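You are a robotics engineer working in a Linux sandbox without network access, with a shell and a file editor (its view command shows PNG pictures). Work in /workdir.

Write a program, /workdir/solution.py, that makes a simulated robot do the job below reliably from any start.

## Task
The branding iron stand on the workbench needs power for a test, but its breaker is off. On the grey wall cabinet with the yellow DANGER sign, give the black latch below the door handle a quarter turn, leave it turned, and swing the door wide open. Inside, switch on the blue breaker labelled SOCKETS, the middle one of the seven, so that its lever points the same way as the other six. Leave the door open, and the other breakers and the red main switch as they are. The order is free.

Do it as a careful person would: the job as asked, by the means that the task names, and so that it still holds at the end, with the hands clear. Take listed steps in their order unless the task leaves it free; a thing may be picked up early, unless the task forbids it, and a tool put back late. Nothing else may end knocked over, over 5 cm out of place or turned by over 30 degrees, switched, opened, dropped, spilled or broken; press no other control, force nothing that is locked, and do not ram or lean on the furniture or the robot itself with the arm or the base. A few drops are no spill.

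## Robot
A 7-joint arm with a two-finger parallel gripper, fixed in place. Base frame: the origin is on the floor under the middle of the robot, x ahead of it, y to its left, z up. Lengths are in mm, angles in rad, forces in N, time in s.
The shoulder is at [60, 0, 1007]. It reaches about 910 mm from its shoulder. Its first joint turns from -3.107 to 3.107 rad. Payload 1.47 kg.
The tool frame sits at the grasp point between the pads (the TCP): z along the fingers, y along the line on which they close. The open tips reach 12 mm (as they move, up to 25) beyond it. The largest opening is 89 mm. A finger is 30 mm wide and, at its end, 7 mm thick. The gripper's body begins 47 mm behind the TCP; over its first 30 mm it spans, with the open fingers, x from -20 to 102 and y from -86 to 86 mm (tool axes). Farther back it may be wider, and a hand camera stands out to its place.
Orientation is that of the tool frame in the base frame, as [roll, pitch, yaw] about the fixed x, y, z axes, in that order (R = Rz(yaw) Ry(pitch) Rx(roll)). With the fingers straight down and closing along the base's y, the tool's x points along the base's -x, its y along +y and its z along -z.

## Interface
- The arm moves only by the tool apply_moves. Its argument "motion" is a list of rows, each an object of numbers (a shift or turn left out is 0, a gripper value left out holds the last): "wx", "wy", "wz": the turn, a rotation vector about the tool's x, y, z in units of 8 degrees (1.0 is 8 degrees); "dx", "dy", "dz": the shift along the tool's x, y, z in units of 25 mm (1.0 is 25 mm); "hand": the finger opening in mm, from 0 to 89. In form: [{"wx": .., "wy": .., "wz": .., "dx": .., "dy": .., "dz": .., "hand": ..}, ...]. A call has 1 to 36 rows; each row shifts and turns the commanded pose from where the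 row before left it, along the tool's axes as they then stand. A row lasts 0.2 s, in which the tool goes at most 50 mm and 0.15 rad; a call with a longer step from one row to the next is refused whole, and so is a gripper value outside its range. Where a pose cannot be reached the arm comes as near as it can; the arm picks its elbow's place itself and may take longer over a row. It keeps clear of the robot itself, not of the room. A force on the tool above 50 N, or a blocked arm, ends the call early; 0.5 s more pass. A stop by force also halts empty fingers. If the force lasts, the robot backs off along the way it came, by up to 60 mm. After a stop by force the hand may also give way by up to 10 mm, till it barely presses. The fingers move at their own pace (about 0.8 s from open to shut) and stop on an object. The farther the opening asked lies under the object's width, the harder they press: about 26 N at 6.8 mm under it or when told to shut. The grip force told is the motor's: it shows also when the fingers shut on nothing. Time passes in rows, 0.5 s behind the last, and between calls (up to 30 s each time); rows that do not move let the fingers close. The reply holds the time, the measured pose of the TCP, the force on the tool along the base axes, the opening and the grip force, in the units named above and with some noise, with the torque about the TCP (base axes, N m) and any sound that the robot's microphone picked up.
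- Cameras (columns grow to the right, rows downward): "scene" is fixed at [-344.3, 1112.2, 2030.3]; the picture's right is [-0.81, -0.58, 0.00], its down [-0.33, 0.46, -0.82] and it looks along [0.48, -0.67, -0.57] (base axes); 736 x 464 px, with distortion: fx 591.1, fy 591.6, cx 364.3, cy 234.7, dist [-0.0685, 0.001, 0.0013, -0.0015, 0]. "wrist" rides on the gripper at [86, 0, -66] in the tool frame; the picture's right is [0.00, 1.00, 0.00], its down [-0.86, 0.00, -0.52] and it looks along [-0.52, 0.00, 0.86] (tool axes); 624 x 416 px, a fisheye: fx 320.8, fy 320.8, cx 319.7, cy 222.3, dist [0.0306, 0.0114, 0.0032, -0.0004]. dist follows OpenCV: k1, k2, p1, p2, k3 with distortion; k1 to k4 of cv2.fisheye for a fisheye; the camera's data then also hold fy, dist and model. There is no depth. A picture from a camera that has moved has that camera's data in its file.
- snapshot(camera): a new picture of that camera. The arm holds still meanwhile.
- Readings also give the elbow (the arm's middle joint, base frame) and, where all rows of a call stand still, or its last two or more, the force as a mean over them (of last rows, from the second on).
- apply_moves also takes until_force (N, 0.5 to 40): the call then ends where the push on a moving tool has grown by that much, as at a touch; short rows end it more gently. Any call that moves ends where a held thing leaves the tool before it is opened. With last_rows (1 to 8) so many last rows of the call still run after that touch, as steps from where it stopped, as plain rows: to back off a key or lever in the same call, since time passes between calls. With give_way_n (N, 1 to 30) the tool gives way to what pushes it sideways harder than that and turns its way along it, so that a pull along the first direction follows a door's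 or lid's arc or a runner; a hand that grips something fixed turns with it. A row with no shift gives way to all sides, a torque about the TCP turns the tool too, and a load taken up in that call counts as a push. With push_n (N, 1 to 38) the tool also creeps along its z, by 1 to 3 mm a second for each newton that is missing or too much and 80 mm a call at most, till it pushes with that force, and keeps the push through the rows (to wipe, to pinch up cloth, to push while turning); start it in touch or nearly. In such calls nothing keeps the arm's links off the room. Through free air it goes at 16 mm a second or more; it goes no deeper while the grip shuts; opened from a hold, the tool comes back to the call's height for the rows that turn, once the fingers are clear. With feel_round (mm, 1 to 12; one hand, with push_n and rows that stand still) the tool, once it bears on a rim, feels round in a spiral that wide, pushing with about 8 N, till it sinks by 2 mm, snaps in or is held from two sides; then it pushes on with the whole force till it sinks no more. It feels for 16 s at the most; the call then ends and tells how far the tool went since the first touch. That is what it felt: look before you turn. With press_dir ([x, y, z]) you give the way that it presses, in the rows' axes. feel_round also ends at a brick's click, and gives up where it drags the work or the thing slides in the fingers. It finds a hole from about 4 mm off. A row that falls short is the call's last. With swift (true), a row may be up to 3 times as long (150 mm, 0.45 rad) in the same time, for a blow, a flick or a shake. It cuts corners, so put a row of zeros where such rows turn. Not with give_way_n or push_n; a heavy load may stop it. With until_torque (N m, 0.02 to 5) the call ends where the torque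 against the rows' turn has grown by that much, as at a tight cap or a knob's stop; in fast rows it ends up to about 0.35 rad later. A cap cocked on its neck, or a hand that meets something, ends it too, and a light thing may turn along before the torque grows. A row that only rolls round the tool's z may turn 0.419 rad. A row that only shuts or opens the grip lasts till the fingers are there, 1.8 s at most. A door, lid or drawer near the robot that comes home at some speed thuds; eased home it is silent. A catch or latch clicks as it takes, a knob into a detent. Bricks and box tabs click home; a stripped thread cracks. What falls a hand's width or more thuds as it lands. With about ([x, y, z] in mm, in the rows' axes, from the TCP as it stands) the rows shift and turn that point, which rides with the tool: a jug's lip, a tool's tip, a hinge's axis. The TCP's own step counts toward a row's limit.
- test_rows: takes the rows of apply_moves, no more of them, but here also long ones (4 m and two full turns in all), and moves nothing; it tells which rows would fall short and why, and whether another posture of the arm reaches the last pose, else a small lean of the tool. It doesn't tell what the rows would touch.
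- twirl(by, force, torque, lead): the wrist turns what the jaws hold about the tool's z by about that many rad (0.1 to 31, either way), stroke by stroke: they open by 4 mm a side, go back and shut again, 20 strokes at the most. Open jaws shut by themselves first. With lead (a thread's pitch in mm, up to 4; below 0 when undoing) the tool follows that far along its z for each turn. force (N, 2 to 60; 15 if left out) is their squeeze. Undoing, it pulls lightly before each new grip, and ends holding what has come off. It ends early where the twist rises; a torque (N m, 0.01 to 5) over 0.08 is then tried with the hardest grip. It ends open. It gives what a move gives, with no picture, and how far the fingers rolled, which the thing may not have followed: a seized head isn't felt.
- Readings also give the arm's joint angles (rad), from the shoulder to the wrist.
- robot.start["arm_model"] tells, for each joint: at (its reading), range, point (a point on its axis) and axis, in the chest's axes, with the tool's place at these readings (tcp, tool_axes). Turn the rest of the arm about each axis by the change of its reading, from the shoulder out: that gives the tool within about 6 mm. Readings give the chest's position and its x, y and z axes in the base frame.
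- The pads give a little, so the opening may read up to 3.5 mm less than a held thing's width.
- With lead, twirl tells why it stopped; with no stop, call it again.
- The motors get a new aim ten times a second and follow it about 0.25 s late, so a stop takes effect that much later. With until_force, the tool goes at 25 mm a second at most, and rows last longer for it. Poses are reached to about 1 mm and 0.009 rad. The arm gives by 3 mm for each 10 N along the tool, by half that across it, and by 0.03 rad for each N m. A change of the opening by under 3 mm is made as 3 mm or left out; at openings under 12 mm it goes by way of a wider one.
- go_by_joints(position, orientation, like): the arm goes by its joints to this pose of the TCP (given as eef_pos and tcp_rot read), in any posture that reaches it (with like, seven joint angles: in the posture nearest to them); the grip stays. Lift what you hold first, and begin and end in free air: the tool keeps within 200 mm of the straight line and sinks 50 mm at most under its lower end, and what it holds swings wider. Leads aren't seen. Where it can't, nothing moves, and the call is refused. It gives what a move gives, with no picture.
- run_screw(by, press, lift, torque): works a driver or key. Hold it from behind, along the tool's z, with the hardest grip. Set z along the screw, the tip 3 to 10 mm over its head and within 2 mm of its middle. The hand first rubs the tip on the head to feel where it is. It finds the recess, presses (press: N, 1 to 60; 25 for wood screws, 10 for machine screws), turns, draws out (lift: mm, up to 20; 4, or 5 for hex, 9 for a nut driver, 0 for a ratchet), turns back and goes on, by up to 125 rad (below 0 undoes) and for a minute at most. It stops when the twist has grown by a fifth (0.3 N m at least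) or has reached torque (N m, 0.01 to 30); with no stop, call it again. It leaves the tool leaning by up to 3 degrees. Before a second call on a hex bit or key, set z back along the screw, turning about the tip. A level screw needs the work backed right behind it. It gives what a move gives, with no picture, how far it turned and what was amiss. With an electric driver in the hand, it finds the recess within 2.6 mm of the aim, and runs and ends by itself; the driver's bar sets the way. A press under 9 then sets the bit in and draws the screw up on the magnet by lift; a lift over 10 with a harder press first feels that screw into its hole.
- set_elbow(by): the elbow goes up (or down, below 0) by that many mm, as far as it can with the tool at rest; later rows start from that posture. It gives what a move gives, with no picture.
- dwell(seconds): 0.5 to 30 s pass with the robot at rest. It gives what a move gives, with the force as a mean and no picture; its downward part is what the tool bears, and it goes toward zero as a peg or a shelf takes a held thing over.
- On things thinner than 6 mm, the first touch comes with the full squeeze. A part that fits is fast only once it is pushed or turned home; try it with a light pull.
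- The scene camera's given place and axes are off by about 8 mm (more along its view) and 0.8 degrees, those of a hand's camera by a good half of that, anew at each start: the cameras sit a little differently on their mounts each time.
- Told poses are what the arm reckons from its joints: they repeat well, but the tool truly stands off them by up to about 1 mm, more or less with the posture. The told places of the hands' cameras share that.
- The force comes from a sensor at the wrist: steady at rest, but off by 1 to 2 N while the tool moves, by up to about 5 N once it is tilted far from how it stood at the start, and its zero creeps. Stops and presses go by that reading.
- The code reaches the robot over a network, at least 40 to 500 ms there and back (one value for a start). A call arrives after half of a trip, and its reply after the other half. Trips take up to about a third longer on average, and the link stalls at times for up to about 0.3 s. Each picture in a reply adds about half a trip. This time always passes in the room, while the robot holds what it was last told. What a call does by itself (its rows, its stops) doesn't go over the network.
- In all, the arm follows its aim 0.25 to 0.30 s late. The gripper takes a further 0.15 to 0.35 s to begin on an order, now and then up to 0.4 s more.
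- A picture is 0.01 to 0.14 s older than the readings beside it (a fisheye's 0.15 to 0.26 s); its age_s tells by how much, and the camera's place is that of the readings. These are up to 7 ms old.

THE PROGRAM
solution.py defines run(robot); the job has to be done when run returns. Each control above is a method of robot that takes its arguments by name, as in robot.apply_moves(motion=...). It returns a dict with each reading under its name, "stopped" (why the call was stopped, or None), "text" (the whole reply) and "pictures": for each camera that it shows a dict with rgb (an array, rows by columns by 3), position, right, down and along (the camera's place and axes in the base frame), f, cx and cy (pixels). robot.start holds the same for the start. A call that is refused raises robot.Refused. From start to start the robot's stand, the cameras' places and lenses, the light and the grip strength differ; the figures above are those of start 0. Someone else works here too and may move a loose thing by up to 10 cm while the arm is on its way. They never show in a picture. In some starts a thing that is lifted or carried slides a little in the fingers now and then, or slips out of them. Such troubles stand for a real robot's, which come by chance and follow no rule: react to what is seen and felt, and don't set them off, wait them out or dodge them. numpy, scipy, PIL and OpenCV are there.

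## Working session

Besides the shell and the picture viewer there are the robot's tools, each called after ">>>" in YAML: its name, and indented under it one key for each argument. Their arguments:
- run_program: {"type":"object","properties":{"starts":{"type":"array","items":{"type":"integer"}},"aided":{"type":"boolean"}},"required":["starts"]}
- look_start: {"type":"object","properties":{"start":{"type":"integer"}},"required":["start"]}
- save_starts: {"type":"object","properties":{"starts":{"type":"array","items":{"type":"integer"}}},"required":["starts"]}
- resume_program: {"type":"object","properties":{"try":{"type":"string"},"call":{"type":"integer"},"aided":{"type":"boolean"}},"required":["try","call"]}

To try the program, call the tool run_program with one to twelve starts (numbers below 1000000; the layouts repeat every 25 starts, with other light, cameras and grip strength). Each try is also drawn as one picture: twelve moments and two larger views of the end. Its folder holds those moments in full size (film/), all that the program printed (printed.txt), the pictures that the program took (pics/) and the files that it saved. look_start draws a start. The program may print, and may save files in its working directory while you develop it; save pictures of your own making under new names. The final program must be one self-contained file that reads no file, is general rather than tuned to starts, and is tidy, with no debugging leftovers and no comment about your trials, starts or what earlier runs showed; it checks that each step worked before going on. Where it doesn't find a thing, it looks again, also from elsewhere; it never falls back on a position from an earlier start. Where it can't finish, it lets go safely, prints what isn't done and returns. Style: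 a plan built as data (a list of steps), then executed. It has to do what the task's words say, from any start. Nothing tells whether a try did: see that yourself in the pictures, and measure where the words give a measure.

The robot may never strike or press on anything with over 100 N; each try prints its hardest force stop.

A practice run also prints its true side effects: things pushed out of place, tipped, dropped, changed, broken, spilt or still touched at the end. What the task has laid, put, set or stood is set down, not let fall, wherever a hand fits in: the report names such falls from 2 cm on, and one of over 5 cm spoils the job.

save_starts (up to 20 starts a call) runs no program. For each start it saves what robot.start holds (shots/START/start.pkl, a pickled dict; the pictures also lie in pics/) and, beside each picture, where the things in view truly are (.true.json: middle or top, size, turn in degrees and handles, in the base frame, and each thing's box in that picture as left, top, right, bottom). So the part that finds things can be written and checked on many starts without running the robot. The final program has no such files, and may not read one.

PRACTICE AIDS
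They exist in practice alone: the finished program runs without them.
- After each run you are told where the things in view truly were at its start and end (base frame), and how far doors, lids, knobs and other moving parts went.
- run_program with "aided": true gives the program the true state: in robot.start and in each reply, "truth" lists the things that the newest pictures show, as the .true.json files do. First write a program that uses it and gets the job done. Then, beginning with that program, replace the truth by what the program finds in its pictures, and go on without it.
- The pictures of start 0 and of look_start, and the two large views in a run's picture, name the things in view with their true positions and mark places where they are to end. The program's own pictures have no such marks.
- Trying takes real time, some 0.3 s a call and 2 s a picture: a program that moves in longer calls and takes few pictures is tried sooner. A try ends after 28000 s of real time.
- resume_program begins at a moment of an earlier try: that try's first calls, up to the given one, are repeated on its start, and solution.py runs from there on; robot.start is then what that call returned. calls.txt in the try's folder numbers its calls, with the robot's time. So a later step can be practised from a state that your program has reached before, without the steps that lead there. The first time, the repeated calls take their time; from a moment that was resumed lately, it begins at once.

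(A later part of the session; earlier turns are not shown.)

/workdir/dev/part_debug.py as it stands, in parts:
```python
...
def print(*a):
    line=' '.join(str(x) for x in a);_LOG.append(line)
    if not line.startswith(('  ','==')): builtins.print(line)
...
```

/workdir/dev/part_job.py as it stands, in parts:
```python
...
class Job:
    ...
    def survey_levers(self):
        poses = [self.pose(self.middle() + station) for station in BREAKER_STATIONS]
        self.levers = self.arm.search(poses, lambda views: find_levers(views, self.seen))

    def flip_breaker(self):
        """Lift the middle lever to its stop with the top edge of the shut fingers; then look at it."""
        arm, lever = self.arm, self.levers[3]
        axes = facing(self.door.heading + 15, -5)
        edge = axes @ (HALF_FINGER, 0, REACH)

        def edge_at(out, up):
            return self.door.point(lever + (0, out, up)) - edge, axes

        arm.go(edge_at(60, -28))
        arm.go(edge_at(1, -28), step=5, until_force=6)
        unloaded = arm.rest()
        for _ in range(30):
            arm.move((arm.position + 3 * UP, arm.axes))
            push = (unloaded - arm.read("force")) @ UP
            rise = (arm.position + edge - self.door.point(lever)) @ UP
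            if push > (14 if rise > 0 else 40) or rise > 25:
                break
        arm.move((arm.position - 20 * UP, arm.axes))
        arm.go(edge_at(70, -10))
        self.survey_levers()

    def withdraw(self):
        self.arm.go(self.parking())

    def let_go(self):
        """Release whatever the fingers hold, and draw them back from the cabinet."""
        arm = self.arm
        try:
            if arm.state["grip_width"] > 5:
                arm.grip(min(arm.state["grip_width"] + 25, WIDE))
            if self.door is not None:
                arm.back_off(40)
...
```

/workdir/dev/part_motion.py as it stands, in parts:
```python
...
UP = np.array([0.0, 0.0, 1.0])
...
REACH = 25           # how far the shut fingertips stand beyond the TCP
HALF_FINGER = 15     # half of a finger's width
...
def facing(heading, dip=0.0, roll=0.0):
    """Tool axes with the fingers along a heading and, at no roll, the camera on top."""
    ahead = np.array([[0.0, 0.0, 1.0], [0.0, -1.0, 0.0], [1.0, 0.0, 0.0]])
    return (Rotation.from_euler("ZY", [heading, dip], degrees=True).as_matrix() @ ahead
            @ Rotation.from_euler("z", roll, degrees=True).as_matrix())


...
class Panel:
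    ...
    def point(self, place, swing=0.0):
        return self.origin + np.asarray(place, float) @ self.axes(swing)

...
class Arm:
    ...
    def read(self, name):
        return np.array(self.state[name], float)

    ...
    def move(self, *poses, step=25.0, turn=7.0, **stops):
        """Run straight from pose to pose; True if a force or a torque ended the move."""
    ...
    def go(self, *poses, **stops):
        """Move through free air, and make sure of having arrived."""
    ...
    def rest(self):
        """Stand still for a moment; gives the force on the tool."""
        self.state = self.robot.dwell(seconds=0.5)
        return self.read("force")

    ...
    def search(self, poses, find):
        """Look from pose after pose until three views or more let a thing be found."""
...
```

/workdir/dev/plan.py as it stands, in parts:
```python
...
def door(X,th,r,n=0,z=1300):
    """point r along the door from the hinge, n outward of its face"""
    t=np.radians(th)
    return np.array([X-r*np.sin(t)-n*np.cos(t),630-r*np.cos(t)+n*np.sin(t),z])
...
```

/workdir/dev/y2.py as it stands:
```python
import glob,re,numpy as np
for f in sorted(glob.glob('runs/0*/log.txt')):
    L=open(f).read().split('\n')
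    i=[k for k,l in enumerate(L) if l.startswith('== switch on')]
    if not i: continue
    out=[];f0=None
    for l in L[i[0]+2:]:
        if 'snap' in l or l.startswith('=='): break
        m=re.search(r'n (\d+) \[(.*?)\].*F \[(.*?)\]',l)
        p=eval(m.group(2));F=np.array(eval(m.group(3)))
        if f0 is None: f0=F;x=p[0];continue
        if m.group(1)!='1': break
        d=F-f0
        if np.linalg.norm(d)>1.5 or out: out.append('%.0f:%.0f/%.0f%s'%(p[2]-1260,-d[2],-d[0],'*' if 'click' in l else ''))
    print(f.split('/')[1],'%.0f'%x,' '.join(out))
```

```bash
cd /workdir/dev; cat > x2.py <<'EOF'
import numpy as np
from scipy.spatial.transform import Rotation
np.set_printoptions(precision=1,suppress=True,linewidth=200)
def run(robot):
    s=robot.start;R=Rotation.from_euler('xyz',s['tcp_rot']).as_matrix();f0=np.array(s['force']);p0=np.array(s['eef_pos'])
    print('arm_model' in s)
    def show(t,l): print(t,l['time_s'],np.array(l['eef_pos'])-p0,np.array(l['force'])-f0,(l['stopped'] or '')[:30],[x[:40] for x in l['text'].split('\n') if 'heard' in x or 'click' in x],np.degrees((Rotation.from_euler('xyz',l['tcp_rot'])*Rotation.from_matrix(R.T)).as_rotvec()),list(l['joint angles']))
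    def rows(v,n): d=R.T@np.array(v,float)/25/n;return [dict(dx=d[0],dy=d[1],dz=d[2])]*n
    show('in',robot.apply_moves(motion=rows((6,0,0),3),until_force=4))
    show('touch',robot.apply_moves(motion=rows((0,0,24),12),until_force=3))
    for k in range(14):
        l=robot.apply_moves(motion=rows((-1.0,0,2.8),1));show('t',l)
        if l['eef_pos'][2]-p0[2]>30 or l['stopped']: break
    show('rest',robot.dwell(seconds=0.5))
    show('down',robot.apply_moves(motion=rows((0,0,-20),2)))
EOF
cp x2.py ../solution.py
```

```text
(no output)
```

>>> resume_program:
  try: "021_start25006"
  call: 108

```text
start 25006: the program ran to its end; ended at 215 s after 12 calls; force stops 0; side effects: none; picture: runs/023_start25006/film.png
truly, at the start (base frame, mm): distribution board door latch middle [596.0, 98.0, 1150.0], turned to -0.0 degrees (shut 0.0, open 90.0); distribution board door middle [630.0, 349.0, 1300.0], turned to 0.0 degrees (shut 0.0, open 110.0); distribution board main switch middle [667.0, -10.0, 1305.0], turned to 90.0 degrees (shut 0.0, open 90.0)
truly, at the end (base frame, mm): distribution board door middle [355.0, 719.0, 1300.0], turned to 110.0 degrees (shut 0.0, open 110.0); sockets breaker middle [696.0, 350.0, 1296.0], turned to 2.2 degrees (shut -30.0, open 30.0); lights breaker middle [698.0, 280.0, 1303.0], turned to 30.0 degrees (shut -30.0, open 30.0); machines breaker middle [698.0, 420.0, 1303.0], turned to 30.0 degrees (shut -30.0, open 30.0); door breaker middle [698.0, 210.0, 1303.0], turned to 30.0 degrees (shut -30.0, open 30.0); air breaker middle [698.0, 490.0, 1303.0], turned to 30.0 degrees (shut -30.0, open 30.0); heat breaker middle [698.0, 140.0, 1303.0], turned to 30.0 degrees (shut -30.0, open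 30.0); crane breaker middle [698.0, 560.0, 1303.0], turned to 30.0 degrees (shut -30.0, open 30.0); distribution board main switch middle [667.0, -10.0, 1305.0], turned to 90.0 degrees (shut 0.0, open 90.0)
truly, parts that move: distribution board door latch turns from 0 (shut) to 90 (open) degrees: -0 at the start, -0 to 90 on the way, 90 at the end; distribution board door turns from 0 (shut) to 110 (open) degrees: 0 at the start, 0 to 110 on the way, 110 at the end; distribution board main switch turns from 0 (shut) to 90 (open) degrees: 90 at the start, 90 to 90 on the way, 90 at the end; sockets breaker turns from -30 (shut) to 30 (open) degrees: 2.2 at the start, 2.2 to 2.2 on the way, 2.2 at the end; lights breaker turns from -30 (shut) to 30 (open) degrees: 30 at the start, 30 to 30 on the way, 30 at the end; machines breaker turns from -30 (shut) to 30 (open) degrees: 30 at the start, 30 to 30 on the way, 30 at the end; door breaker turns from -30 (shut) to 30 (open) degrees: 30 at the start, 30 to 30 on the way, 30 at the end; air breaker turns from -30 (shut) to 30 (open) degrees: 30 at the start, 30 to 30 on the way, 30 at the end
True
in 202.3 [ 5.2  0.5 -0.5] [-0.1 -0.4  0.1]  [] [-0.  -0.   0.1] [0.744, 0.394, -0.037, 1.688, 0.714, -0.74, -0.595]
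touch 205.4 [ 6.2  0.2 17.6] [ 0.5  0.1 -1.7] stopped in row 12: the force o [] [-0.  0.  0.] [0.759, 0.382, -0.049, 1.646, 0.761, -0.7, -0.651]
t 206.2 [ 5.9  0.2 17.6] [ 1.5 -0.7  0.2]  [] [-0.1  0.3  0.1] [0.764, 0.379, -0.052, 1.642, 0.775, -0.695, -0.663]
t 207.1 [ 5.7  0.1 17.9] [ 1.6 -1.7 -4.2]  [] [-0.2  0.5  0.1] [0.766, 0.377, -0.052, 1.642, 0.782, -0.691, -0.672]
t 207.9 [ 5.3  0.3 18.3] [ 2.8 -1.5 -7.3]  [] [-0.3  0.7  0.1] [0.77, 0.374, -0.056, 1.641, 0.794, -0.682, -0.684]
t 208.8 [ 5.   0.3 18.8] [ 4.6 -1.8 -9.4]  [] [-0.5  1.1 -0.1] [0.775, 0.37, -0.058, 1.639, 0.808, -0.677, -0.698]
t 209.6 [ 4.5  0.3 19.1] [  3.9  -2.8 -11.8]  [] [-0.6  1.2  0. ] [0.778, 0.368, -0.059, 1.637, 0.817, -0.674, -0.707]
t 210.5 [ 0.1  0.2 29.9] [ -2.3  -4.  -11.8]  [] [-0.2  0.7 -0.1] [0.787, 0.356, -0.061, 1.627, 0.836, -0.67, -0.728]
t 211.3 [ 0.   0.1 30. ] [ 1.6 -2.6 -6.7]  [] [-0.3  0.9 -0. ] [0.791, 0.354, -0.063, 1.625, 0.845, -0.667, -0.737]
t 212.1 [-0.5  0.1 31.4] [ 0.8 -2.9 -8.2]  [] [-0.3  1.1  0.1] [0.794, 0.351, -0.066, 1.621, 0.859, -0.661, -0.75]
rest 213.2 [-0.6  0.1 31.9] [ 0.6 -2.9 -8.2]  [] [-0.3  1.1 -0.1] [0.796, 0.351, -0.066, 1.62, 0.86, -0.66, -0.752]
down 215.1 [-1.4  1.1 19. ] [0.1 0.2 0.2]  [] [-0.  -0.   0.2] [0.771, 0.363, -0.047, 1.665, 0.775, -0.71, -0.661]
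```

```bash
cd /workdir/dev; cat > x3.py <<'EOF'
import numpy as np
from scipy.spatial.transform import Rotation
np.set_printoptions(precision=1,suppress=True,linewidth=200)
def run(robot):
    s=robot.start;R=Rotation.from_euler('xyz',s['tcp_rot']).as_matrix();f0=np.array(s['force']);p0=np.array(s['eef_pos'])
    def show(t,l): print(t,np.array(l['eef_pos'])-p0,np.array(l['force'])-f0,np.round((np.array(l['ft_torque'])-s['ft_torque'])*1000),(l['stopped'] or '')[:30],[x[:40] for x in l['text'].split('\n') if 'heard' in x or 'click' in x])
    def rows(v,n): d=R.T@np.array(v,float)/25/n;return [dict(dx=d[0],dy=d[1],dz=d[2])]*n
    show('touch',robot.apply_moves(motion=rows((0,0,24),12),until_force=3))
    for k in range(24):
        l=robot.apply_moves(motion=rows((-0.75,0,1.3),1)+[{}]*2);show('t',l)
        if l['eef_pos'][2]-p0[2]>26 or l['stopped']: break
    show('back',robot.apply_moves(motion=rows((p0[0]-l['eef_pos'][0],0,0),1)))
    for k in range(24):
        l=robot.apply_moves(motion=rows((0,0,3),1)+[{}]*2);show('u',l)
        if l['stopped'] or l['force'][2]-f0[2]<-40: break
    show('down',robot.apply_moves(motion=rows((0,0,-25),2)))
EOF
cp x3.py ../solution.py
```

```text
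(no output)
```

>>> resume_program:
  try: "021_start25006"
  call: 108

```text
start 25006: the program ran to its end; ended at 241 s after 31 calls; force stops 0; side effects: none; picture: runs/024_start25006/film.png
truly, at the start (base frame, mm): distribution board door latch middle [596.0, 98.0, 1150.0], turned to -0.0 degrees (shut 0.0, open 90.0); distribution board door middle [630.0, 349.0, 1300.0], turned to 0.0 degrees (shut 0.0, open 110.0); distribution board main switch middle [667.0, -10.0, 1305.0], turned to 90.0 degrees (shut 0.0, open 90.0)
truly, at the end (base frame, mm): distribution board door middle [355.0, 719.0, 1300.0], turned to 110.0 degrees (shut 0.0, open 110.0); sockets breaker middle [698.0, 350.0, 1303.0], turned to 30.0 degrees (shut -30.0, open 30.0); lights breaker middle [698.0, 280.0, 1303.0], turned to 30.0 degrees (shut -30.0, open 30.0); machines breaker middle [698.0, 420.0, 1303.0], turned to 30.0 degrees (shut -30.0, open 30.0); door breaker middle [698.0, 210.0, 1303.0], turned to 30.0 degrees (shut -30.0, open 30.0); air breaker middle [698.0, 490.0, 1303.0], turned to 30.0 degrees (shut -30.0, open 30.0); heat breaker middle [698.0, 140.0, 1303.0], turned to 30.0 degrees (shut -30.0, open 30.0); crane breaker middle [698.0, 560.0, 1303.0], turned to 30.0 degrees (shut -30.0, open 30.0); distribution board main switch middle [667.0, -10.0, 1305.0], turned to 90.0 degrees (shut 0.0, open 90.0)
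truly, parts that move: distribution board door latch turns from 0 (shut) to 90 (open) degrees: -0 at the start, -0 to -0 on the way, -0 at the end; distribution board door turns from 0 (shut) to 110 (open) degrees: 0 at the start, 0 to 110 on the way, 110 at the end; distribution board main switch turns from 0 (shut) to 90 (open) degrees: 90 at the start, 90 to 90 on the way, 90 at the end; sockets breaker turns from -30 (shut) to 30 (open) degrees: -30 at the start, -30 to 30 on the way, 30 at the end; lights breaker turns from -30 (shut) to 30 (open) degrees: 30 at the start, 30 to 30 on the way, 30 at the end; machines breaker turns from -30 (shut) to 30 (open) degrees: 30 at the start, 30 to 30 on the way, 30 at the end; door breaker turns from -30 (shut) to 30 (open) degrees: 30 at the start, 30 to 30 on the way, 30 at the end; air breaker turns from -30 (shut) to 30 (open) degrees: 30 at the start, 30 to 30 on the way, 30 at the end
touch [ 0.4  0.8 17. ] [ 0.7  0.2 -1.7] [ 0. 20. 10.] stopped in row 12: the force o []
t [-0.1  0.5 17. ] [ 1.2  0.3 -2.8] [-20.  80.  30.]  []
t [-0.2  0.5 17.1] [ 2.4 -1.1 -2. ] [-30. 170. -10.]  []
t [-0.5  0.4 17.4] [ 4.1  0.1 -2.7] [-50. 200. -30.]  []
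t [-0.5  0.4 17.5] [ 4.2  0.1 -3.7] [-60. 220. -40.]  []
t [-1.1  0.3 17.9] [ 5.5  0.9 -4.1] [-70. 250. -20.]  []
t [-1.3  0.3 18. ] [ 5.8  0.1 -5.2] [-60. 270. -40.]  []
t [-1.5  0.2 18.2] [ 5.1 -0.5 -7.1] [-60. 290. -70.]  []
t [-1.8  0.3 18.1] [ 6.4 -0.1 -7.8] [-80. 300. -20.]  []
t [-2.   0.3 18.3] [ 7.4 -1.  -8.5] [-70. 320. -10.]  []
t [-2.1  0.3 18.4] [ 7.3 -1.2 -9.4] [-80. 350. -20.]  []
t [-5.8  0.4 25. ] [  4.9  -0.4 -10.4] [-50. 250. -30.]  []
t [-6.9  0.5 29.2] [ 4.4  0.3 -7.7] [-70. 290. -60.]  []
back [-4.2  2.  29.7] [-3.6 -1.9 -9.9] [-40. 120.   0.]  []
u [-3.8  2.2 29.9] [-4.  -2.1 -6. ] [-40. 160. -10.]  []
u [-3.7  2.2 32.5] [ -5.1  -2.4 -12.6] [-10. 190. -50.]  []
u [-3.5  2.2 41.3] [-2.9 -0.7 -7.3] [  0. 100. -10.]  ['heard: click']
u [-3.5  2.1 41.5] [ -4.5  -1.7 -10.3] [ 10. 140. -10.]  []
u [-3.6  2.1 41.7] [ -6.   -2.8 -13.4] [ 10. 200. -40.]  []
u [-3.7  2.1 41.8] [ -7.1  -3.6 -16.5] [ 20. 230. -40.]  []
u [-3.7  2.  42.1] [ -8.   -4.3 -18.7] [ 20. 260. -60.]  []
u [-3.8  2.  42.3] [ -9.2  -5.3 -21.7] [ 20. 330. -50.]  []
u [-3.9  2.  42.4] [-10.6  -6.5 -25.2] [ 20. 390. -90.]  []
u [-3.9  1.9 42.5] [-11.4  -6.7 -25.8] [ 30. 390. -90.]  []
u [-4.   1.9 42.6] [-11.7  -6.9 -25.6] [ 10. 420. -90.]  []
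u [-4.3  1.8 42.6] [-12.2  -6.8 -25.5] [  10.  430. -100.]  []
u [-4.4  1.8 42.7] [-12.5  -7.  -25.6] [  20.  410. -110.]  []
u [-4.5  1.8 42.8] [-15.2  -8.6 -25.8] [  40.  380. -130.]  []
u [-4.5  1.7 42.9] [-15.8  -9.1 -26. ] [  50.  350. -140.]  []
u [-6.5  1.8 44.2] [-3.  -0.6 -5.1] [-20.  80. -10.] stopped in row 3: the arm was  []
down [-5.3  0.8 19.5] [0.  0.1 1. ] [-30. 140. -10.]  []
```

```bash
cd /workdir/dev; python - <<'EOF'
s=open('part_job.py').read()
old=s[s.index('    def flip_breaker(self):'):s.index('    def withdraw(self):')]
new='''    def flip_breaker(self):
        """Lift the middle lever with the top edge of the shut fingers; then look at it.

        While the lever hangs down, its arc leads outwards as well as up, and so does the push.
        Once it has clicked, it is only pressed lightly against its stop.
        """
        arm, lever = self.arm, self.levers[3]
        axes = facing(self.door.heading + 15, -5)
        edge = axes @ (HALF_FINGER, 0, REACH)
        along_arc = UP + 0.6 * self.door.axes()[1]

        def edge_at(out, up):
            return self.door.point(lever + (0, out, up)) - edge, axes

        arm.go(edge_at(60, -28))
        arm.go(edge_at(-2, -28), step=5, until_force=6)
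        unloaded = arm.rest()
        way, limit = UP, 35
        for _ in range(35):
            blocked = arm.move((arm.position + 2.5 * way, arm.axes))
            push = (unloaded - arm.read("force")) @ UP
            rise = (arm.position + edge - self.door.point(lever)) @ UP
            if "click" in arm.state["text"]:
                limit = 10
            if blocked or push > limit or rise > 25:
                break
            way = along_arc if push > 2 and rise < -4 else UP
        arm.move((arm.position - 25 * UP, arm.axes))
        arm.go(edge_at(70, -10))
        self.survey_levers()

'''
open('part_job.py','w').write(s.replace(old,new))
EOF
cat part_motion.py part_see.py part_job.py part_debug.py > ../solution.py; python -c "import ast;ast.parse(open('/workdir/solution.py').read())"
```

```text
(no output)
```

>>> run_program:
  starts: [25006,5,10,40000,41001,42002,43003,44009,45012,46013]

```text
start 25006: the program ran to its end; ended at 238 s after 142 calls; force stops 0; side effects: none; picture: runs/025_start25006/film.png
truly, at the start (base frame, mm): distribution board door latch middle [596.0, 98.0, 1150.0], turned to -0.0 degrees (shut 0.0, open 90.0); distribution board door middle [630.0, 349.0, 1300.0], turned to 0.0 degrees (shut 0.0, open 110.0); distribution board main switch middle [667.0, -10.0, 1305.0], turned to 90.0 degrees (shut 0.0, open 90.0)
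truly, at the end (base frame, mm): distribution board door middle [355.0, 719.0, 1300.0], turned to 110.0 degrees (shut 0.0, open 110.0); sockets breaker middle [698.0, 350.0, 1303.0], turned to 30.0 degrees (shut -30.0, open 30.0); machines breaker middle [698.0, 420.0, 1303.0], turned to 30.0 degrees (shut -30.0, open 30.0); lights breaker middle [698.0, 280.0, 1303.0], turned to 30.0 degrees (shut -30.0, open 30.0); air breaker middle [698.0, 490.0, 1303.0], turned to 30.0 degrees (shut -30.0, open 30.0); door breaker middle [698.0, 210.0, 1303.0], turned to 30.0 degrees (shut -30.0, open 30.0); crane breaker middle [698.0, 560.0, 1303.0], turned to 30.0 degrees (shut -30.0, open 30.0); heat breaker middle [698.0, 140.0, 1303.0], turned to 30.0 degrees (shut -30.0, open 30.0); distribution board main switch middle [667.0, -10.0, 1305.0], turned to 90.0 degrees (shut 0.0, open 90.0)
truly, parts that move: distribution board door latch turns from 0 (shut) to 90 (open) degrees: -0 at the start, -0 to 90 on the way, 90 at the end; distribution board door turns from 0 (shut) to 110 (open) degrees: 0 at the start, 0 to 110 on the way, 110 at the end; distribution board main switch turns from 0 (shut) to 90 (open) degrees: 90 at the start, 90 to 90 on the way, 90 at the end; sockets breaker turns from -30 (shut) to 30 (open) degrees: -30 at the start, -30 to 30 on the way, 30 at the end; machines breaker turns from -30 (shut) to 30 (open) degrees: 30 at the start, 30 to 30 on the way, 30 at the end; air breaker turns from -30 (shut) to 30 (open) degrees: 30 at the start, 30 to 30 on the way, 30 at the end; lights breaker turns from -30 (shut) to 30 (open) degrees: 30 at the start, 30 to 30 on the way, 30 at the end; crane breaker turns from -30 (shut) to 30 (open) degrees: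 30 at the start, 30 to 30 on the way, 30 at the end
The latch is turned, the door stands wide open and the SOCKETS breaker is on.

start 5: the program ran to its end; ended at 266 s after 139 calls; force stops 0; side effects: none; picture: runs/025_start5/film.png
truly, at the start (base frame, mm): distribution board door latch middle [546.0, 98.0, 1150.0], turned to -0.0 degrees (shut 0.0, open 90.0); distribution board door middle [580.0, 349.0, 1300.0], turned to 0.0 degrees (shut 0.0, open 110.0); distribution board main switch middle [617.0, -10.0, 1305.0], turned to 90.0 degrees (shut 0.0, open 90.0)
truly, at the end (base frame, mm): distribution board door middle [305.0, 719.0, 1300.0], turned to 110.0 degrees (shut 0.0, open 110.0); sockets breaker middle [648.0, 350.0, 1303.0], turned to 30.0 degrees (shut -30.0, open 30.0); machines breaker middle [648.0, 420.0, 1303.0], turned to 30.0 degrees (shut -30.0, open 30.0); lights breaker middle [648.0, 280.0, 1303.0], turned to 30.0 degrees (shut -30.0, open 30.0); air breaker middle [648.0, 490.0, 1303.0], turned to 30.0 degrees (shut -30.0, open 30.0); door breaker middle [648.0, 210.0, 1303.0], turned to 30.0 degrees (shut -30.0, open 30.0); crane breaker middle [648.0, 560.0, 1303.0], turned to 30.0 degrees (shut -30.0, open 30.0); heat breaker middle [648.0, 140.0, 1303.0], turned to 30.0 degrees (shut -30.0, open 30.0); distribution board main switch middle [617.0, -10.0, 1305.0], turned to 90.0 degrees (shut 0.0, open 90.0)
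truly, parts that move: distribution board door latch turns from 0 (shut) to 90 (open) degrees: -0 at the start, -0 to 90 on the way, 90 at the end; distribution board door turns from 0 (shut) to 110 (open) degrees: 0 at the start, 0 to 110 on the way, 110 at the end; distribution board main switch turns from 0 (shut) to 90 (open) degrees: 90 at the start, 90 to 90 on the way, 90 at the end; sockets breaker turns from -30 (shut) to 30 (open) degrees: -30 at the start, -30 to 30 on the way, 30 at the end; machines breaker turns from -30 (shut) to 30 (open) degrees: 30 at the start, 30 to 30 on the way, 30 at the end; air breaker turns from -30 (shut) to 30 (open) degrees: 30 at the start, 30 to 30 on the way, 30 at the end; lights breaker turns from -30 (shut) to 30 (open) degrees: 30 at the start, 30 to 30 on the way, 30 at the end; crane breaker turns from -30 (shut) to 30 (open) degrees: 30 at the start, 30 to 30 on the way, 30 at the end
The latch is turned, the door stands wide open and the SOCKETS breaker is on.

start 10: the program ran to its end; ended at 274 s after 139 calls; force stops 0; side effects: none; picture: runs/025_start10/film.png
truly, at the start (base frame, mm): distribution board door latch middle [496.0, 98.0, 1150.0], turned to -0.0 degrees (shut 0.0, open 90.0); distribution board door middle [530.0, 349.0, 1300.0], turned to 0.0 degrees (shut 0.0, open 110.0); distribution board main switch middle [567.0, -10.0, 1305.0], turned to 90.0 degrees (shut 0.0, open 90.0)
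truly, at the end (base frame, mm): distribution board door middle [255.0, 719.0, 1300.0], turned to 110.0 degrees (shut 0.0, open 110.0); sockets breaker middle [598.0, 350.0, 1303.0], turned to 30.0 degrees (shut -30.0, open 30.0); machines breaker middle [598.0, 420.0, 1303.0], turned to 30.0 degrees (shut -30.0, open 30.0); lights breaker middle [598.0, 280.0, 1303.0], turned to 30.0 degrees (shut -30.0, open 30.0); air breaker middle [598.0, 490.0, 1303.0], turned to 30.0 degrees (shut -30.0, open 30.0); door breaker middle [598.0, 210.0, 1303.0], turned to 30.0 degrees (shut -30.0, open 30.0); crane breaker middle [598.0, 560.0, 1303.0], turned to 30.0 degrees (shut -30.0, open 30.0); heat breaker middle [598.0, 140.0, 1303.0], turned to 30.0 degrees (shut -30.0, open 30.0); distribution board main switch middle [567.0, -10.0, 1305.0], turned to 90.0 degrees (shut 0.0, open 90.0)
truly, parts that move: distribution board door latch turns from 0 (shut) to 90 (open) degrees: -0 at the start, -0 to 90 on the way, 90 at the end; distribution board door turns from 0 (shut) to 110 (open) degrees: 0 at the start, 0 to 110 on the way, 110 at the end; distribution board main switch turns from 0 (shut) to 90 (open) degrees: 90 at the start, 90 to 90 on the way, 90 at the end; sockets breaker turns from -30 (shut) to 30 (open) degrees: -30 at the start, -30 to 30 on the way, 30 at the end; machines breaker turns from -30 (shut) to 30 (open) degrees: 30 at the start, 30 to 30 on the way, 30 at the end; air breaker turns from -30 (shut) to 30 (open) degrees: 30 at the start, 30 to 30 on the way, 30 at the end; lights breaker turns from -30 (shut) to 30 (open) degrees: 30 at the start, 30 to 30 on the way, 30 at the end; crane breaker turns from -30 (shut) to 30 (open) degrees: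 30 at the start, 30 to 30 on the way, 30 at the end
The latch is turned, the door stands wide open and the SOCKETS breaker is on.

start 40000: the program ran to its end; ended at 233 s after 143 calls; force stops 0; side effects: none; picture: runs/025_start40000/film.png
truly, at the start (base frame, mm): distribution board door latch middle [596.0, 98.0, 1150.0], turned to -0.0 degrees (shut 0.0, open 90.0); distribution board door middle [630.0, 349.0, 1300.0], turned to 0.0 degrees (shut 0.0, open 110.0); distribution board main switch middle [667.0, -10.0, 1305.0], turned to 90.0 degrees (shut 0.0, open 90.0)
truly, at the end (base frame, mm): distribution board door middle [355.0, 719.0, 1300.0], turned to 110.0 degrees (shut 0.0, open 110.0); sockets breaker middle [698.0, 350.0, 1303.0], turned to 30.0 degrees (shut -30.0, open 30.0); lights breaker middle [698.0, 280.0, 1303.0], turned to 30.0 degrees (shut -30.0, open 30.0); machines breaker middle [698.0, 420.0, 1303.0], turned to 30.0 degrees (shut -30.0, open 30.0); door breaker middle [698.0, 210.0, 1303.0], turned to 30.0 degrees (shut -30.0, open 30.0); air breaker middle [698.0, 490.0, 1303.0], turned to 30.0 degrees (shut -30.0, open 30.0); heat breaker middle [698.0, 140.0, 1303.0], turned to 30.0 degrees (shut -30.0, open 30.0); crane breaker middle [698.0, 560.0, 1303.0], turned to 30.0 degrees (shut -30.0, open 30.0); distribution board main switch middle [667.0, -10.0, 1305.0], turned to 90.0 degrees (shut 0.0, open 90.0)
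truly, parts that move: distribution board door latch turns from 0 (shut) to 90 (open) degrees: -0 at the start, -0 to 90 on the way, 90 at the end; distribution board door turns from 0 (shut) to 110 (open) degrees: 0 at the start, 0 to 110 on the way, 110 at the end; distribution board main switch turns from 0 (shut) to 90 (open) degrees: 90 at the start, 90 to 90 on the way, 90 at the end; sockets breaker turns from -30 (shut) to 30 (open) degrees: -30 at the start, -30 to 30 on the way, 30 at the end; machines breaker turns from -30 (shut) to 30 (open) degrees: 30 at the start, 30 to 30 on the way, 30 at the end; air breaker turns from -30 (shut) to 30 (open) degrees: 30 at the start, 30 to 30 on the way, 30 at the end; lights breaker turns from -30 (shut) to 30 (open) degrees: 30 at the start, 30 to 30 on the way, 30 at the end; crane breaker turns from -30 (shut) to 30 (open) degrees: 30 at the start, 30 to 30 on the way, 30 at the end
The latch is turned, the door stands wide open and the SOCKETS breaker is on.

start 41001: the program ran to its end; ended at 231 s after 141 calls; force stops 0; side effects: none; picture: runs/025_start41001/film.png
truly, at the start (base frame, mm): distribution board door latch middle [496.0, 98.0, 1150.0], turned to -0.0 degrees (shut 0.0, open 90.0); distribution board door middle [530.0, 349.0, 1300.0], turned to 0.0 degrees (shut 0.0, open 110.0); distribution board main switch middle [567.0, -10.0, 1305.0], turned to 90.0 degrees (shut 0.0, open 90.0)
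truly, at the end (base frame, mm): distribution board door middle [255.0, 719.0, 1300.0], turned to 110.0 degrees (shut 0.0, open 110.0); sockets breaker middle [598.0, 350.0, 1303.0], turned to 30.0 degrees (shut -30.0, open 30.0); lights breaker middle [598.0, 280.0, 1303.0], turned to 30.0 degrees (shut -30.0, open 30.0); machines breaker middle [598.0, 420.0, 1303.0], turned to 30.0 degrees (shut -30.0, open 30.0); door breaker middle [598.0, 210.0, 1303.0], turned to 30.0 degrees (shut -30.0, open 30.0); air breaker middle [598.0, 490.0, 1303.0], turned to 30.0 degrees (shut -30.0, open 30.0); heat breaker middle [598.0, 140.0, 1303.0], turned to 30.0 degrees (shut -30.0, open 30.0); crane breaker middle [598.0, 560.0, 1303.0], turned to 30.0 degrees (shut -30.0, open 30.0); distribution board main switch middle [567.0, -10.0, 1305.0], turned to 90.0 degrees (shut 0.0, open 90.0)
truly, parts that move: distribution board door latch turns from 0 (shut) to 90 (open) degrees: -0 at the start, -0 to 90 on the way, 90 at the end; distribution board door turns from 0 (shut) to 110 (open) degrees: 0 at the start, 0 to 110 on the way, 110 at the end; distribution board main switch turns from 0 (shut) to 90 (open) degrees: 90 at the start, 90 to 90 on the way, 90 at the end; sockets breaker turns from -30 (shut) to 30 (open) degrees: -30 at the start, -30 to 30 on the way, 30 at the end; machines breaker turns from -30 (shut) to 30 (open) degrees: 30 at the start, 30 to 30 on the way, 30 at the end; air breaker turns from -30 (shut) to 30 (open) degrees: 30 at the start, 30 to 30 on the way, 30 at the end; lights breaker turns from -30 (shut) to 30 (open) degrees: 30 at the start, 30 to 30 on the way, 30 at the end; crane breaker turns from -30 (shut) to 30 (open) degrees: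 30 at the start, 30 to 30 on the way, 30 at the end
The latch is turned, the door stands wide open and the SOCKETS breaker is on.

start 42002: the program ran to its end; ended at 255 s after 138 calls; force stops 0; side effects: none; picture: runs/025_start42002/film.png
truly, at the start (base frame, mm): distribution board door latch middle [546.0, 98.0, 1150.0], turned to -0.0 degrees (shut 0.0, open 90.0); distribution board door middle [580.0, 349.0, 1300.0], turned to 0.0 degrees (shut 0.0, open 110.0); distribution board main switch middle [617.0, -10.0, 1305.0], turned to 90.0 degrees (shut 0.0, open 90.0)
truly, at the end (base frame, mm): distribution board door middle [305.0, 719.0, 1300.0], turned to 110.0 degrees (shut 0.0, open 110.0); sockets breaker middle [648.0, 350.0, 1303.0], turned to 30.0 degrees (shut -30.0, open 30.0); machines breaker middle [648.0, 420.0, 1303.0], turned to 30.0 degrees (shut -30.0, open 30.0); lights breaker middle [648.0, 280.0, 1303.0], turned to 30.0 degrees (shut -30.0, open 30.0); air breaker middle [648.0, 490.0, 1303.0], turned to 30.0 degrees (shut -30.0, open 30.0); door breaker middle [648.0, 210.0, 1303.0], turned to 30.0 degrees (shut -30.0, open 30.0); crane breaker middle [648.0, 560.0, 1303.0], turned to 30.0 degrees (shut -30.0, open 30.0); heat breaker middle [648.0, 140.0, 1303.0], turned to 30.0 degrees (shut -30.0, open 30.0); distribution board main switch middle [617.0, -10.0, 1305.0], turned to 90.0 degrees (shut 0.0, open 90.0)
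truly, parts that move: distribution board door latch turns from 0 (shut) to 90 (open) degrees: -0 at the start, -0 to 90 on the way, 90 at the end; distribution board door turns from 0 (shut) to 110 (open) degrees: 0 at the start, 0 to 110 on the way, 110 at the end; distribution board main switch turns from 0 (shut) to 90 (open) degrees: 90 at the start, 90 to 90 on the way, 90 at the end; sockets breaker turns from -30 (shut) to 30 (open) degrees: -30 at the start, -30 to 30 on the way, 30 at the end; machines breaker turns from -30 (shut) to 30 (open) degrees: 30 at the start, 30 to 30 on the way, 30 at the end; air breaker turns from -30 (shut) to 30 (open) degrees: 30 at the start, 30 to 30 on the way, 30 at the end; lights breaker turns from -30 (shut) to 30 (open) degrees: 30 at the start, 30 to 30 on the way, 30 at the end; crane breaker turns from -30 (shut) to 30 (open) degrees: 30 at the start, 30 to 30 on the way, 30 at the end
The latch is turned, the door stands wide open and the SOCKETS breaker is on.

start 43003: the program ran to its end; ended at 250 s after 144 calls; force stops 0; side effects: none; picture: runs/025_start43003/film.png
truly, at the start (base frame, mm): distribution board door latch middle [596.0, 98.0, 1150.0], turned to -0.0 degrees (shut 0.0, open 90.0); distribution board door middle [630.0, 349.0, 1300.0], turned to 0.0 degrees (shut 0.0, open 110.0); sockets breaker middle [698.0, 350.0, 1287.0], turned to -30.0 degrees (shut -30.0, open 30.0); heat breaker middle [698.0, 140.0, 1303.0], turned to 30.0 degrees (shut -30.0, open 30.0); door breaker middle [698.0, 210.0, 1303.0], turned to 30.0 degrees (shut -30.0, open 30.0)
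truly, at the end (base frame, mm): distribution board door middle [355.0, 719.0, 1300.0], turned to 110.0 degrees (shut 0.0, open 110.0); sockets breaker middle [698.0, 350.0, 1303.0], turned to 30.0 degrees (shut -30.0, open 30.0); lights breaker middle [698.0, 280.0, 1303.0], turned to 30.0 degrees (shut -30.0, open 30.0); machines breaker middle [698.0, 420.0, 1303.0], turned to 30.0 degrees (shut -30.0, open 30.0); door breaker middle [698.0, 210.0, 1303.0], turned to 30.0 degrees (shut -30.0, open 30.0); air breaker middle [698.0, 490.0, 1303.0], turned to 30.0 degrees (shut -30.0, open 30.0); heat breaker middle [698.0, 140.0, 1303.0], turned to 30.0 degrees (shut -30.0, open 30.0); crane breaker middle [698.0, 560.0, 1303.0], turned to 30.0 degrees (shut -30.0, open 30.0); distribution board main switch middle [667.0, -10.0, 1305.0], turned to 90.0 degrees (shut 0.0, open 90.0)
truly, parts that move: distribution board door latch turns from 0 (shut) to 90 (open) degrees: -0 at the start, -0 to 90 on the way, 90 at the end; distribution board door turns from 0 (shut) to 110 (open) degrees: 0 at the start, 0 to 110 on the way, 110 at the end; sockets breaker turns from -30 (shut) to 30 (open) degrees: -30 at the start, -30 to 30 on the way, 30 at the end; heat breaker turns from -30 (shut) to 30 (open) degrees: 30 at the start, 30 to 30 on the way, 30 at the end; door breaker turns from -30 (shut) to 30 (open) degrees: 30 at the start, 30 to 30 on the way, 30 at the end; lights breaker turns from -30 (shut) to 30 (open) degrees: 30 at the start, 30 to 30 on the way, 30 at the end; machines breaker turns from -30 (shut) to 30 (open) degrees: 30 at the start, 30 to 30 on the way, 30 at the end; distribution board main switch turns from 0 (shut) to 90 (open) degrees: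 90 at the start, 90 to 90 on the way, 90 at the end
The latch is turned, the door stands wide open and the SOCKETS breaker is on.

start 44009: the program ran to its end; ended at 277 s after 142 calls; force stops 0; side effects: none; picture: runs/025_start44009/film.png
truly, at the start (base frame, mm): distribution board door latch middle [596.0, 98.0, 1150.0], turned to -0.0 degrees (shut 0.0, open 90.0); distribution board door middle [630.0, 349.0, 1300.0], turned to 0.0 degrees (shut 0.0, open 110.0); distribution board main switch middle [667.0, -10.0, 1305.0], turned to 90.0 degrees (shut 0.0, open 90.0)
truly, at the end (base frame, mm): distribution board door middle [355.0, 719.0, 1300.0], turned to 110.0 degrees (shut 0.0, open 110.0); sockets breaker middle [698.0, 350.0, 1303.0], turned to 30.0 degrees (shut -30.0, open 30.0); machines breaker middle [698.0, 420.0, 1303.0], turned to 30.0 degrees (shut -30.0, open 30.0); lights breaker middle [698.0, 280.0, 1303.0], turned to 30.0 degrees (shut -30.0, open 30.0); air breaker middle [698.0, 490.0, 1303.0], turned to 30.0 degrees (shut -30.0, open 30.0); door breaker middle [698.0, 210.0, 1303.0], turned to 30.0 degrees (shut -30.0, open 30.0); crane breaker middle [698.0, 560.0, 1303.0], turned to 30.0 degrees (shut -30.0, open 30.0); heat breaker middle [698.0, 140.0, 1303.0], turned to 30.0 degrees (shut -30.0, open 30.0); distribution board main switch middle [667.0, -10.0, 1305.0], turned to 90.0 degrees (shut 0.0, open 90.0)
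truly, parts that move: distribution board door latch turns from 0 (shut) to 90 (open) degrees: -0 at the start, -0 to 90 on the way, 90 at the end; distribution board door turns from 0 (shut) to 110 (open) degrees: 0 at the start, 0 to 110 on the way, 110 at the end; distribution board main switch turns from 0 (shut) to 90 (open) degrees: 90 at the start, 90 to 90 on the way, 90 at the end; sockets breaker turns from -30 (shut) to 30 (open) degrees: -30 at the start, -30 to 30 on the way, 30 at the end; machines breaker turns from -30 (shut) to 30 (open) degrees: 30 at the start, 30 to 30 on the way, 30 at the end; air breaker turns from -30 (shut) to 30 (open) degrees: 30 at the start, 30 to 30 on the way, 30 at the end; lights breaker turns from -30 (shut) to 30 (open) degrees: 30 at the start, 30 to 30 on the way, 30 at the end; crane breaker turns from -30 (shut) to 30 (open) degrees: 30 at the start, 30 to 30 on the way, 30 at the end
The latch is turned, the door stands wide open and the SOCKETS breaker is on.

start 45012: the program ran to its end; ended at 250 s after 142 calls; force stops 0; side effects: none; picture: runs/025_start45012/film.png
truly, at the start (base frame, mm): distribution board door latch middle [596.0, 98.0, 1150.0], turned to -0.0 degrees (shut 0.0, open 90.0); distribution board door middle [630.0, 349.0, 1300.0], turned to 0.0 degrees (shut 0.0, open 110.0); distribution board main switch middle [667.0, -10.0, 1305.0], turned to 90.0 degrees (shut 0.0, open 90.0)
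truly, at the end (base frame, mm): distribution board door middle [355.0, 719.0, 1300.0], turned to 110.0 degrees (shut 0.0, open 110.0); sockets breaker middle [698.0, 350.0, 1303.0], turned to 30.0 degrees (shut -30.0, open 30.0); machines breaker middle [698.0, 420.0, 1303.0], turned to 30.0 degrees (shut -30.0, open 30.0); lights breaker middle [698.0, 280.0, 1303.0], turned to 30.0 degrees (shut -30.0, open 30.0); air breaker middle [698.0, 490.0, 1303.0], turned to 30.0 degrees (shut -30.0, open 30.0); door breaker middle [698.0, 210.0, 1303.0], turned to 30.0 degrees (shut -30.0, open 30.0); crane breaker middle [698.0, 560.0, 1303.0], turned to 30.0 degrees (shut -30.0, open 30.0); heat breaker middle [698.0, 140.0, 1303.0], turned to 30.0 degrees (shut -30.0, open 30.0); distribution board main switch middle [667.0, -10.0, 1305.0], turned to 90.0 degrees (shut 0.0, open 90.0)
truly, parts that move: distribution board door latch turns from 0 (shut) to 90 (open) degrees: -0 at the start, -0 to 90 on the way, 90 at the end; distribution board door turns from 0 (shut) to 110 (open) degrees: 0 at the start, 0 to 110 on the way, 110 at the end; distribution board main switch turns from 0 (shut) to 90 (open) degrees: 90 at the start, 90 to 90 on the way, 90 at the end; sockets breaker turns from -30 (shut) to 30 (open) degrees: -30 at the start, -30 to 30 on the way, 30 at the end; machines breaker turns from -30 (shut) to 30 (open) degrees: 30 at the start, 30 to 30 on the way, 30 at the end; air breaker turns from -30 (shut) to 30 (open) degrees: 30 at the start, 30 to 30 on the way, 30 at the end; lights breaker turns from -30 (shut) to 30 (open) degrees: 30 at the start, 30 to 30 on the way, 30 at the end; crane breaker turns from -30 (shut) to 30 (open) degrees: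 30 at the start, 30 to 30 on the way, 30 at the end
The latch is turned, the door stands wide open and the SOCKETS breaker is on.

start 46013: the program ran to its end; ended at 297 s after 139 calls; force stops 0; side effects: none; picture: runs/025_start46013/film.png
truly, at the start (base frame, mm): distribution board door latch middle [496.0, 98.0, 1150.0], turned to -0.0 degrees (shut 0.0, open 90.0); distribution board door middle [530.0, 349.0, 1300.0], turned to 0.0 degrees (shut 0.0, open 110.0); distribution board main switch middle [567.0, -10.0, 1305.0], turned to 90.0 degrees (shut 0.0, open 90.0)
truly, at the end (base frame, mm): distribution board door middle [255.0, 719.0, 1300.0], turned to 110.0 degrees (shut 0.0, open 110.0); sockets breaker middle [598.0, 350.0, 1303.0], turned to 30.0 degrees (shut -30.0, open 30.0); lights breaker middle [598.0, 280.0, 1303.0], turned to 30.0 degrees (shut -30.0, open 30.0); machines breaker middle [598.0, 420.0, 1303.0], turned to 30.0 degrees (shut -30.0, open 30.0); door breaker middle [598.0, 210.0, 1303.0], turned to 30.0 degrees (shut -30.0, open 30.0); air breaker middle [598.0, 490.0, 1303.0], turned to 30.0 degrees (shut -30.0, open 30.0); heat breaker middle [598.0, 140.0, 1303.0], turned to 30.0 degrees (shut -30.0, open 30.0); crane breaker middle [598.0, 560.0, 1303.0], turned to 30.0 degrees (shut -30.0, open 30.0); distribution board main switch middle [567.0, -10.0, 1305.0], turned to 90.0 degrees (shut 0.0, open 90.0)
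truly, parts that move: distribution board door latch turns from 0 (shut) to 90 (open) degrees: -0 at the start, -0 to 90 on the way, 90 at the end; distribution board door turns from 0 (shut) to 110 (open) degrees: 0 at the start, 0 to 110 on the way, 110 at the end; distribution board main switch turns from 0 (shut) to 90 (open) degrees: 90 at the start, 90 to 90 on the way, 90 at the end; sockets breaker turns from -30 (shut) to 30 (open) degrees: -30 at the start, -30 to 30 on the way, 30 at the end; machines breaker turns from -30 (shut) to 30 (open) degrees: 30 at the start, 30 to 30 on the way, 30 at the end; air breaker turns from -30 (shut) to 30 (open) degrees: 30 at the start, 30 to 30 on the way, 30 at the end; lights breaker turns from -30 (shut) to 30 (open) degrees: 30 at the start, 30 to 30 on the way, 30 at the end; crane breaker turns from -30 (shut) to 30 (open) degrees: 30 at the start, 30 to 30 on the way, 30 at the end
The latch is turned, the door stands wide open and the SOCKETS breaker is on.
```

```bash
cd /workdir; sed -i 's/runs\/0\*\/log.txt/runs\/025*\/log.txt/' dev/y2.py; python dev/y2.py | cut -c1-250; for d in runs/025*; do echo -n "$(grep -c snapshot $d/calls.txt) "; done; echo; cat > dev/y3.py <<'EOF'
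import glob,re,sys,numpy as np
for f in sorted(glob.glob(sys.argv[1])):
    S={};k=None
    for l in open(f).read().split('\n'):
        if l.startswith('== ') and not l.startswith('== >'): k=l[3:];S.setdefault(k,[])
        m=re.search(r'n (\d+) \[(.*?)\] z \[(.*?)\] roll (\S+) F \[(.*?)\] T \[(.*?)\] w (\S+)',l)
        if m: S[k].append((int(m.group(1)),np.array(eval(m.group(2))),np.array(m.group(3).split(),float),float(m.group(4)),np.array(eval(m.group(5))),np.array(eval(m.group(6))),float(m.group(7)),'stopped' in l))
    a=[r for r in S['give the latch a quarter turn'] if 8<r[6]<25]
    b=S['pull the door ajar'];b0=b[1][4];bb=[r for r in b if 6<r[6]<22]
    c=S['swing the door wide open']
    print(f.split('/')[1],'latch T',' '.join('%.2f'%abs(r[5]@r[2]) for r in a),'| pull',' '.join('%.0f'%np.linalg.norm(r[4]-b0) for r in bb),'| push',' '.join('%.1f%s'%(np.linalg.norm(r[4]-c[2][4]),'!'*r[7]) for r in c[3:]))
EOF
python dev/y3.py 'runs/0[12]*/log.txt' 2>&1 | cut -c1-220
```

```text
025_start10 576 1:1/1 2:7/2 3:10/-0 13:7/3 13:9/4 15:10/4 17:-0/-0* 21:-0/-0 23:2/-0 24:6/1 24:13/1 6:-0/-0
025_start25006 676 1:5/1 1:5/-2 2:7/-6 2:9/-6 3:10/-7 13:9/-4 14:4/-4 17:11/-2 24:-0/0* 26:-0/-0 26:3/0 26:9/2 26:11/2 7:-0/-0
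025_start40000 676 1:3/0 2:2/0 7:7/2 11:5/1 12:-0/1 13:6/2 20:2/-0 20:-0/-0* 23:1/-0 23:5/1 24:9/2 24:11/3 6:0/-0
025_start41001 576 1:2/1 1:3/1 2:8/-0 3:9/-3 13:7/0 13:7/2 14:10/2 17:10/3 21:-0/0* 23:-0/0 24:4/1 24:9/1 25:13/2 7:-0/0
025_start42002 625 1:4/0 2:4/-3 2:6/-5 2:8/-6 3:9/-8 10:8/-3 14:9/-3 16:10/-3 26:-0/-0* 26:0/-0 26:4/1 26:11/2 5:-0/0
025_start43003 678 0:3/0 1:2/-1 2:5/-5 8:9/-0 12:7/3 12:7/2 14:4/2 23:2/1* 22:0/0 22:3/0 23:9/2 23:13/3 6:-0/0
025_start44009 677 2:0/1 3:4/3 6:9/4 12:5/2 13:4/1 15:6/3 18:-1/0* 22:-0/-0 24:2/-0 24:6/1 24:11/2 3:0/-0
025_start45012 676 -1:4/0 -0:1/-3 1:7/0 11:5/2 11:1/-0 11:4/1 12:2/2 16:5/0 21:0/0* 22:3/1 22:9/1 22:13/2 2:0/0
025_start46013 577 1:1/1 2:6/2 7:10/4 12:7/3 13:9/4 16:9/4 19:-0/-0* 21:0/0 21:4/0 22:12/1 0:-0/-0
025_start5 625 1:3/-0 2:4/-1 8:6/1 9:-0/1 12:4/2 13:6/2 18:4/2 19:-0/-0* 22:-0/-0 23:3/-0 24:9/1 24:14/1 8:-0/-0
13 13 13 13 13 13 13 13 13 13 
016_start10 latch T 0.02 0.23 0.19 0.15 0.22 0.21 0.11 | pull 2 0 3 1 1 1 2 0 1 | push 0.6 1.0 0.7 2.1! 0.6
016_start11 latch T 0.02 0.25 0.43 0.37 0.42 0.42 0.61 | pull 1 1 1 1 0 1 0 3 3 | push 0.4 0.3 0.5 0.5! 0.3
016_start5 latch T 0.04 0.35 0.38 0.48 0.48 0.48 0.42 | pull 1 2 3 2 1 1 1 3 3 | push 0.3 0.2 0.1 0.4! 0.5
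017_start0 latch T 0.08 0.30 0.23 0.27 0.18 0.21 0.22 0.30 0.35 | pull 0 1 0 1 2 2 3 2 1 1 | push 0.4 0.3 0.5 0.3 1.0! 0.2
017_start4 latch T 0.01 0.37 0.28 0.24 0.20 0.32 0.33 0.31 0.21 | pull 4 1 1 0 3 2 0 3 2 1 | push 0.4 0.4 0.2 0.5 0.5! 0.4
Traceback (most recent call last):
  File "/workdir/dev/y3.py", line 10, in <module>
    c=S['swing the door wide open']
      ~^^^^^^^^^^^^^^^^^^^^^^^^^^^^
KeyError: 'swing the door wide open'
```

```bash
cd /workdir; python dev/y3.py 'runs/025*/log.txt' 2>&1 | cut -c1-220; grep -h "== > " runs/025*/log.txt | grep lever | cut -c1-260 | sed 's/.*tilt/tilt/' 
```

```text
025_start10 latch T 0.02 0.18 0.17 0.20 0.10 0.16 0.20 | pull 1 3 1 0 4 4 2 2 1 | push 0.7 0.5 0.5 0.5! 0.9
025_start25006 latch T 0.06 0.34 0.34 0.38 0.35 0.33 0.40 | pull 0 2 1 2 1 1 0 2 1 | push 0.7 1.0 0.6 1.1! 0.5
025_start40000 latch T 0.06 0.47 0.41 0.35 0.34 0.45 0.39 | pull 2 0 1 1 2 2 1 3 3 | push 0.6 0.6 0.5 0.4! 0.3
025_start41001 latch T 0.01 0.25 0.25 0.21 0.24 0.26 0.22 | pull 3 1 1 1 2 1 1 2 1 | push 0.2 0.4 0.4 0.2 0.2! 0.3
025_start42002 latch T 0.03 0.21 0.34 0.37 0.34 0.39 0.38 | pull 2 1 1 3 2 2 2 1 1 | push 0.2 0.1 0.1 0.5! 0.7
025_start43003 latch T 0.11 0.25 0.26 0.32 0.27 0.32 0.48 | pull 1 0 2 3 2 3 2 1 1 | push 0.2 0.3 0.4 0.6! 0.2
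025_start44009 latch T 0.04 0.44 0.40 0.34 0.45 0.41 0.37 | pull 1 1 0 3 2 2 3 3 2 | push 0.1 0.1 0.3 0.1! 0.2
025_start45012 latch T 0.21 0.26 0.29 0.33 0.27 0.31 0.34 | pull 2 2 2 2 1 1 0 0 1 | push 0.3 0.4 0.2 0.8! 0.4
025_start46013 latch T 0.09 0.16 0.22 0.19 0.23 0.13 0.26 | pull 1 1 1 1 1 1 2 3 2 | push 0.5 0.3 0.4 0.3 0.6! 0.6
025_start5 latch T 0.03 0.48 0.46 0.49 0.44 0.48 0.40 | pull 1 2 1 1 1 2 1 2 1 | push 0.1 0.4 0.3 0.2! 0.1
tilt 91.6 swing 106.6 ('lever', array([ 595.73,  350.75, 1288.54]), np.float64(19.4))
tilt 91.6 swing 106.6 ('lever', array([ 589.08,  350.37, 1309.32]), np.float64(-1.4))
tilt 91.6 swing 106.6 ('lever', array([ 589.08,  350.37, 1309.32]), np.float64(-1.4))
tilt 91.6 swing 104.0 ('lever', array([ 697.73,  349.86, 1286.31]), np.float64(20.1))
tilt 91.6 swing 104.0 ('lever', array([ 691.85,  349.62, 1306.86]), np.float64(-1.3))
tilt 91.6 swing 104.0 ('lever', array([ 691.85,  349.62, 1306.86]), np.float64(-1.3))
tilt 91.5 swing 109.8 ('lever', array([ 696.73,  349.65, 1288.32]), np.float64(18.4))
tilt 91.5 swing 109.8 ('lever', array([ 691.7 ,  349.55, 1308.74]), np.float64(-1.5))
tilt 91.5 swing 109.8 ('lever', array([ 691.7 ,  349.55, 1308.74]), np.float64(-1.5))
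tilt 91.3 swing 113.0 ('lever', array([ 596.81,  349.68, 1286.8 ]), np.float64(19.1))
tilt 91.3 swing 113.0 ('lever', array([ 592.23,  349.38, 1307.01]), np.float64(-0.7))
tilt 91.3 swing 113.0 ('lever', array([ 592.23,  349.38, 1307.01]), np.float64(-0.7))
tilt 90.7 swing 108.9 ('lever', array([ 645.15,  351.53, 1288.86]), np.float64(18.5))
tilt 90.7 swing 108.9 ('lever', array([ 638.73,  351.58, 1309.36]), np.float64(-2.0))
tilt 90.7 swing 108.9 ('lever', array([ 638.73,  351.58, 1309.36]), np.float64(-2.0))
tilt 91.3 swing 111.1 ('lever', array([ 697.96,  350.61, 1287.43]), np.float64(19.5))
tilt 91.3 swing 111.1 ('lever', array([ 694.52,  350.71, 1306.93]), np.float64(-0.6))
tilt 91.3 swing 111.1 ('lever', array([ 694.52,  350.71, 1306.93]), np.float64(-0.6))
tilt 87.0 swing 109.5 ('lever', array([ 696.82,  349.72, 1289.22]), np.float64(19.3))
tilt 87.0 swing 109.5 ('lever', array([ 691.09,  349.49, 1309.83]), np.float64(-1.7))
tilt 87.0 swing 109.5 ('lever', array([ 691.09,  349.49, 1309.83]), np.float64(-1.7))
tilt 91.0 swing 108.0 ('lever', array([ 696.15,  352.11, 1286.24]), np.float64(19.5))
tilt 91.0 swing 108.0 ('lever', array([ 691.49,  351.95, 1306.31]), np.float64(-0.3))
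tilt 91.0 swing 108.0 ('lever', array([ 691.49,  351.95, 1306.31]), np.float64(-0.3))
tilt 91.7 swing 115.8 ('lever', array([ 598.32,  351.09, 1286.7 ]), np.float64(18.5))
tilt 91.7 swing 115.8 ('lever', array([ 592.55,  350.99, 1307.13]), np.float64(-1.4))
tilt 91.7 swing 115.8 ('lever', array([ 592.55,  350.99, 1307.13]), np.float64(-1.4))
tilt 92.1 swing 109.2 ('lever', array([ 646.19,  350.09, 1287.99]), np.float64(19.5))
tilt 92.1 swing 109.2 ('lever', array([ 641.  ,  350.05, 1308.08]), np.float64(-1.2))
tilt 92.1 swing 109.2 ('lever', array([ 641.  ,  350.05, 1308.08]), np.float64(-1.2))
```

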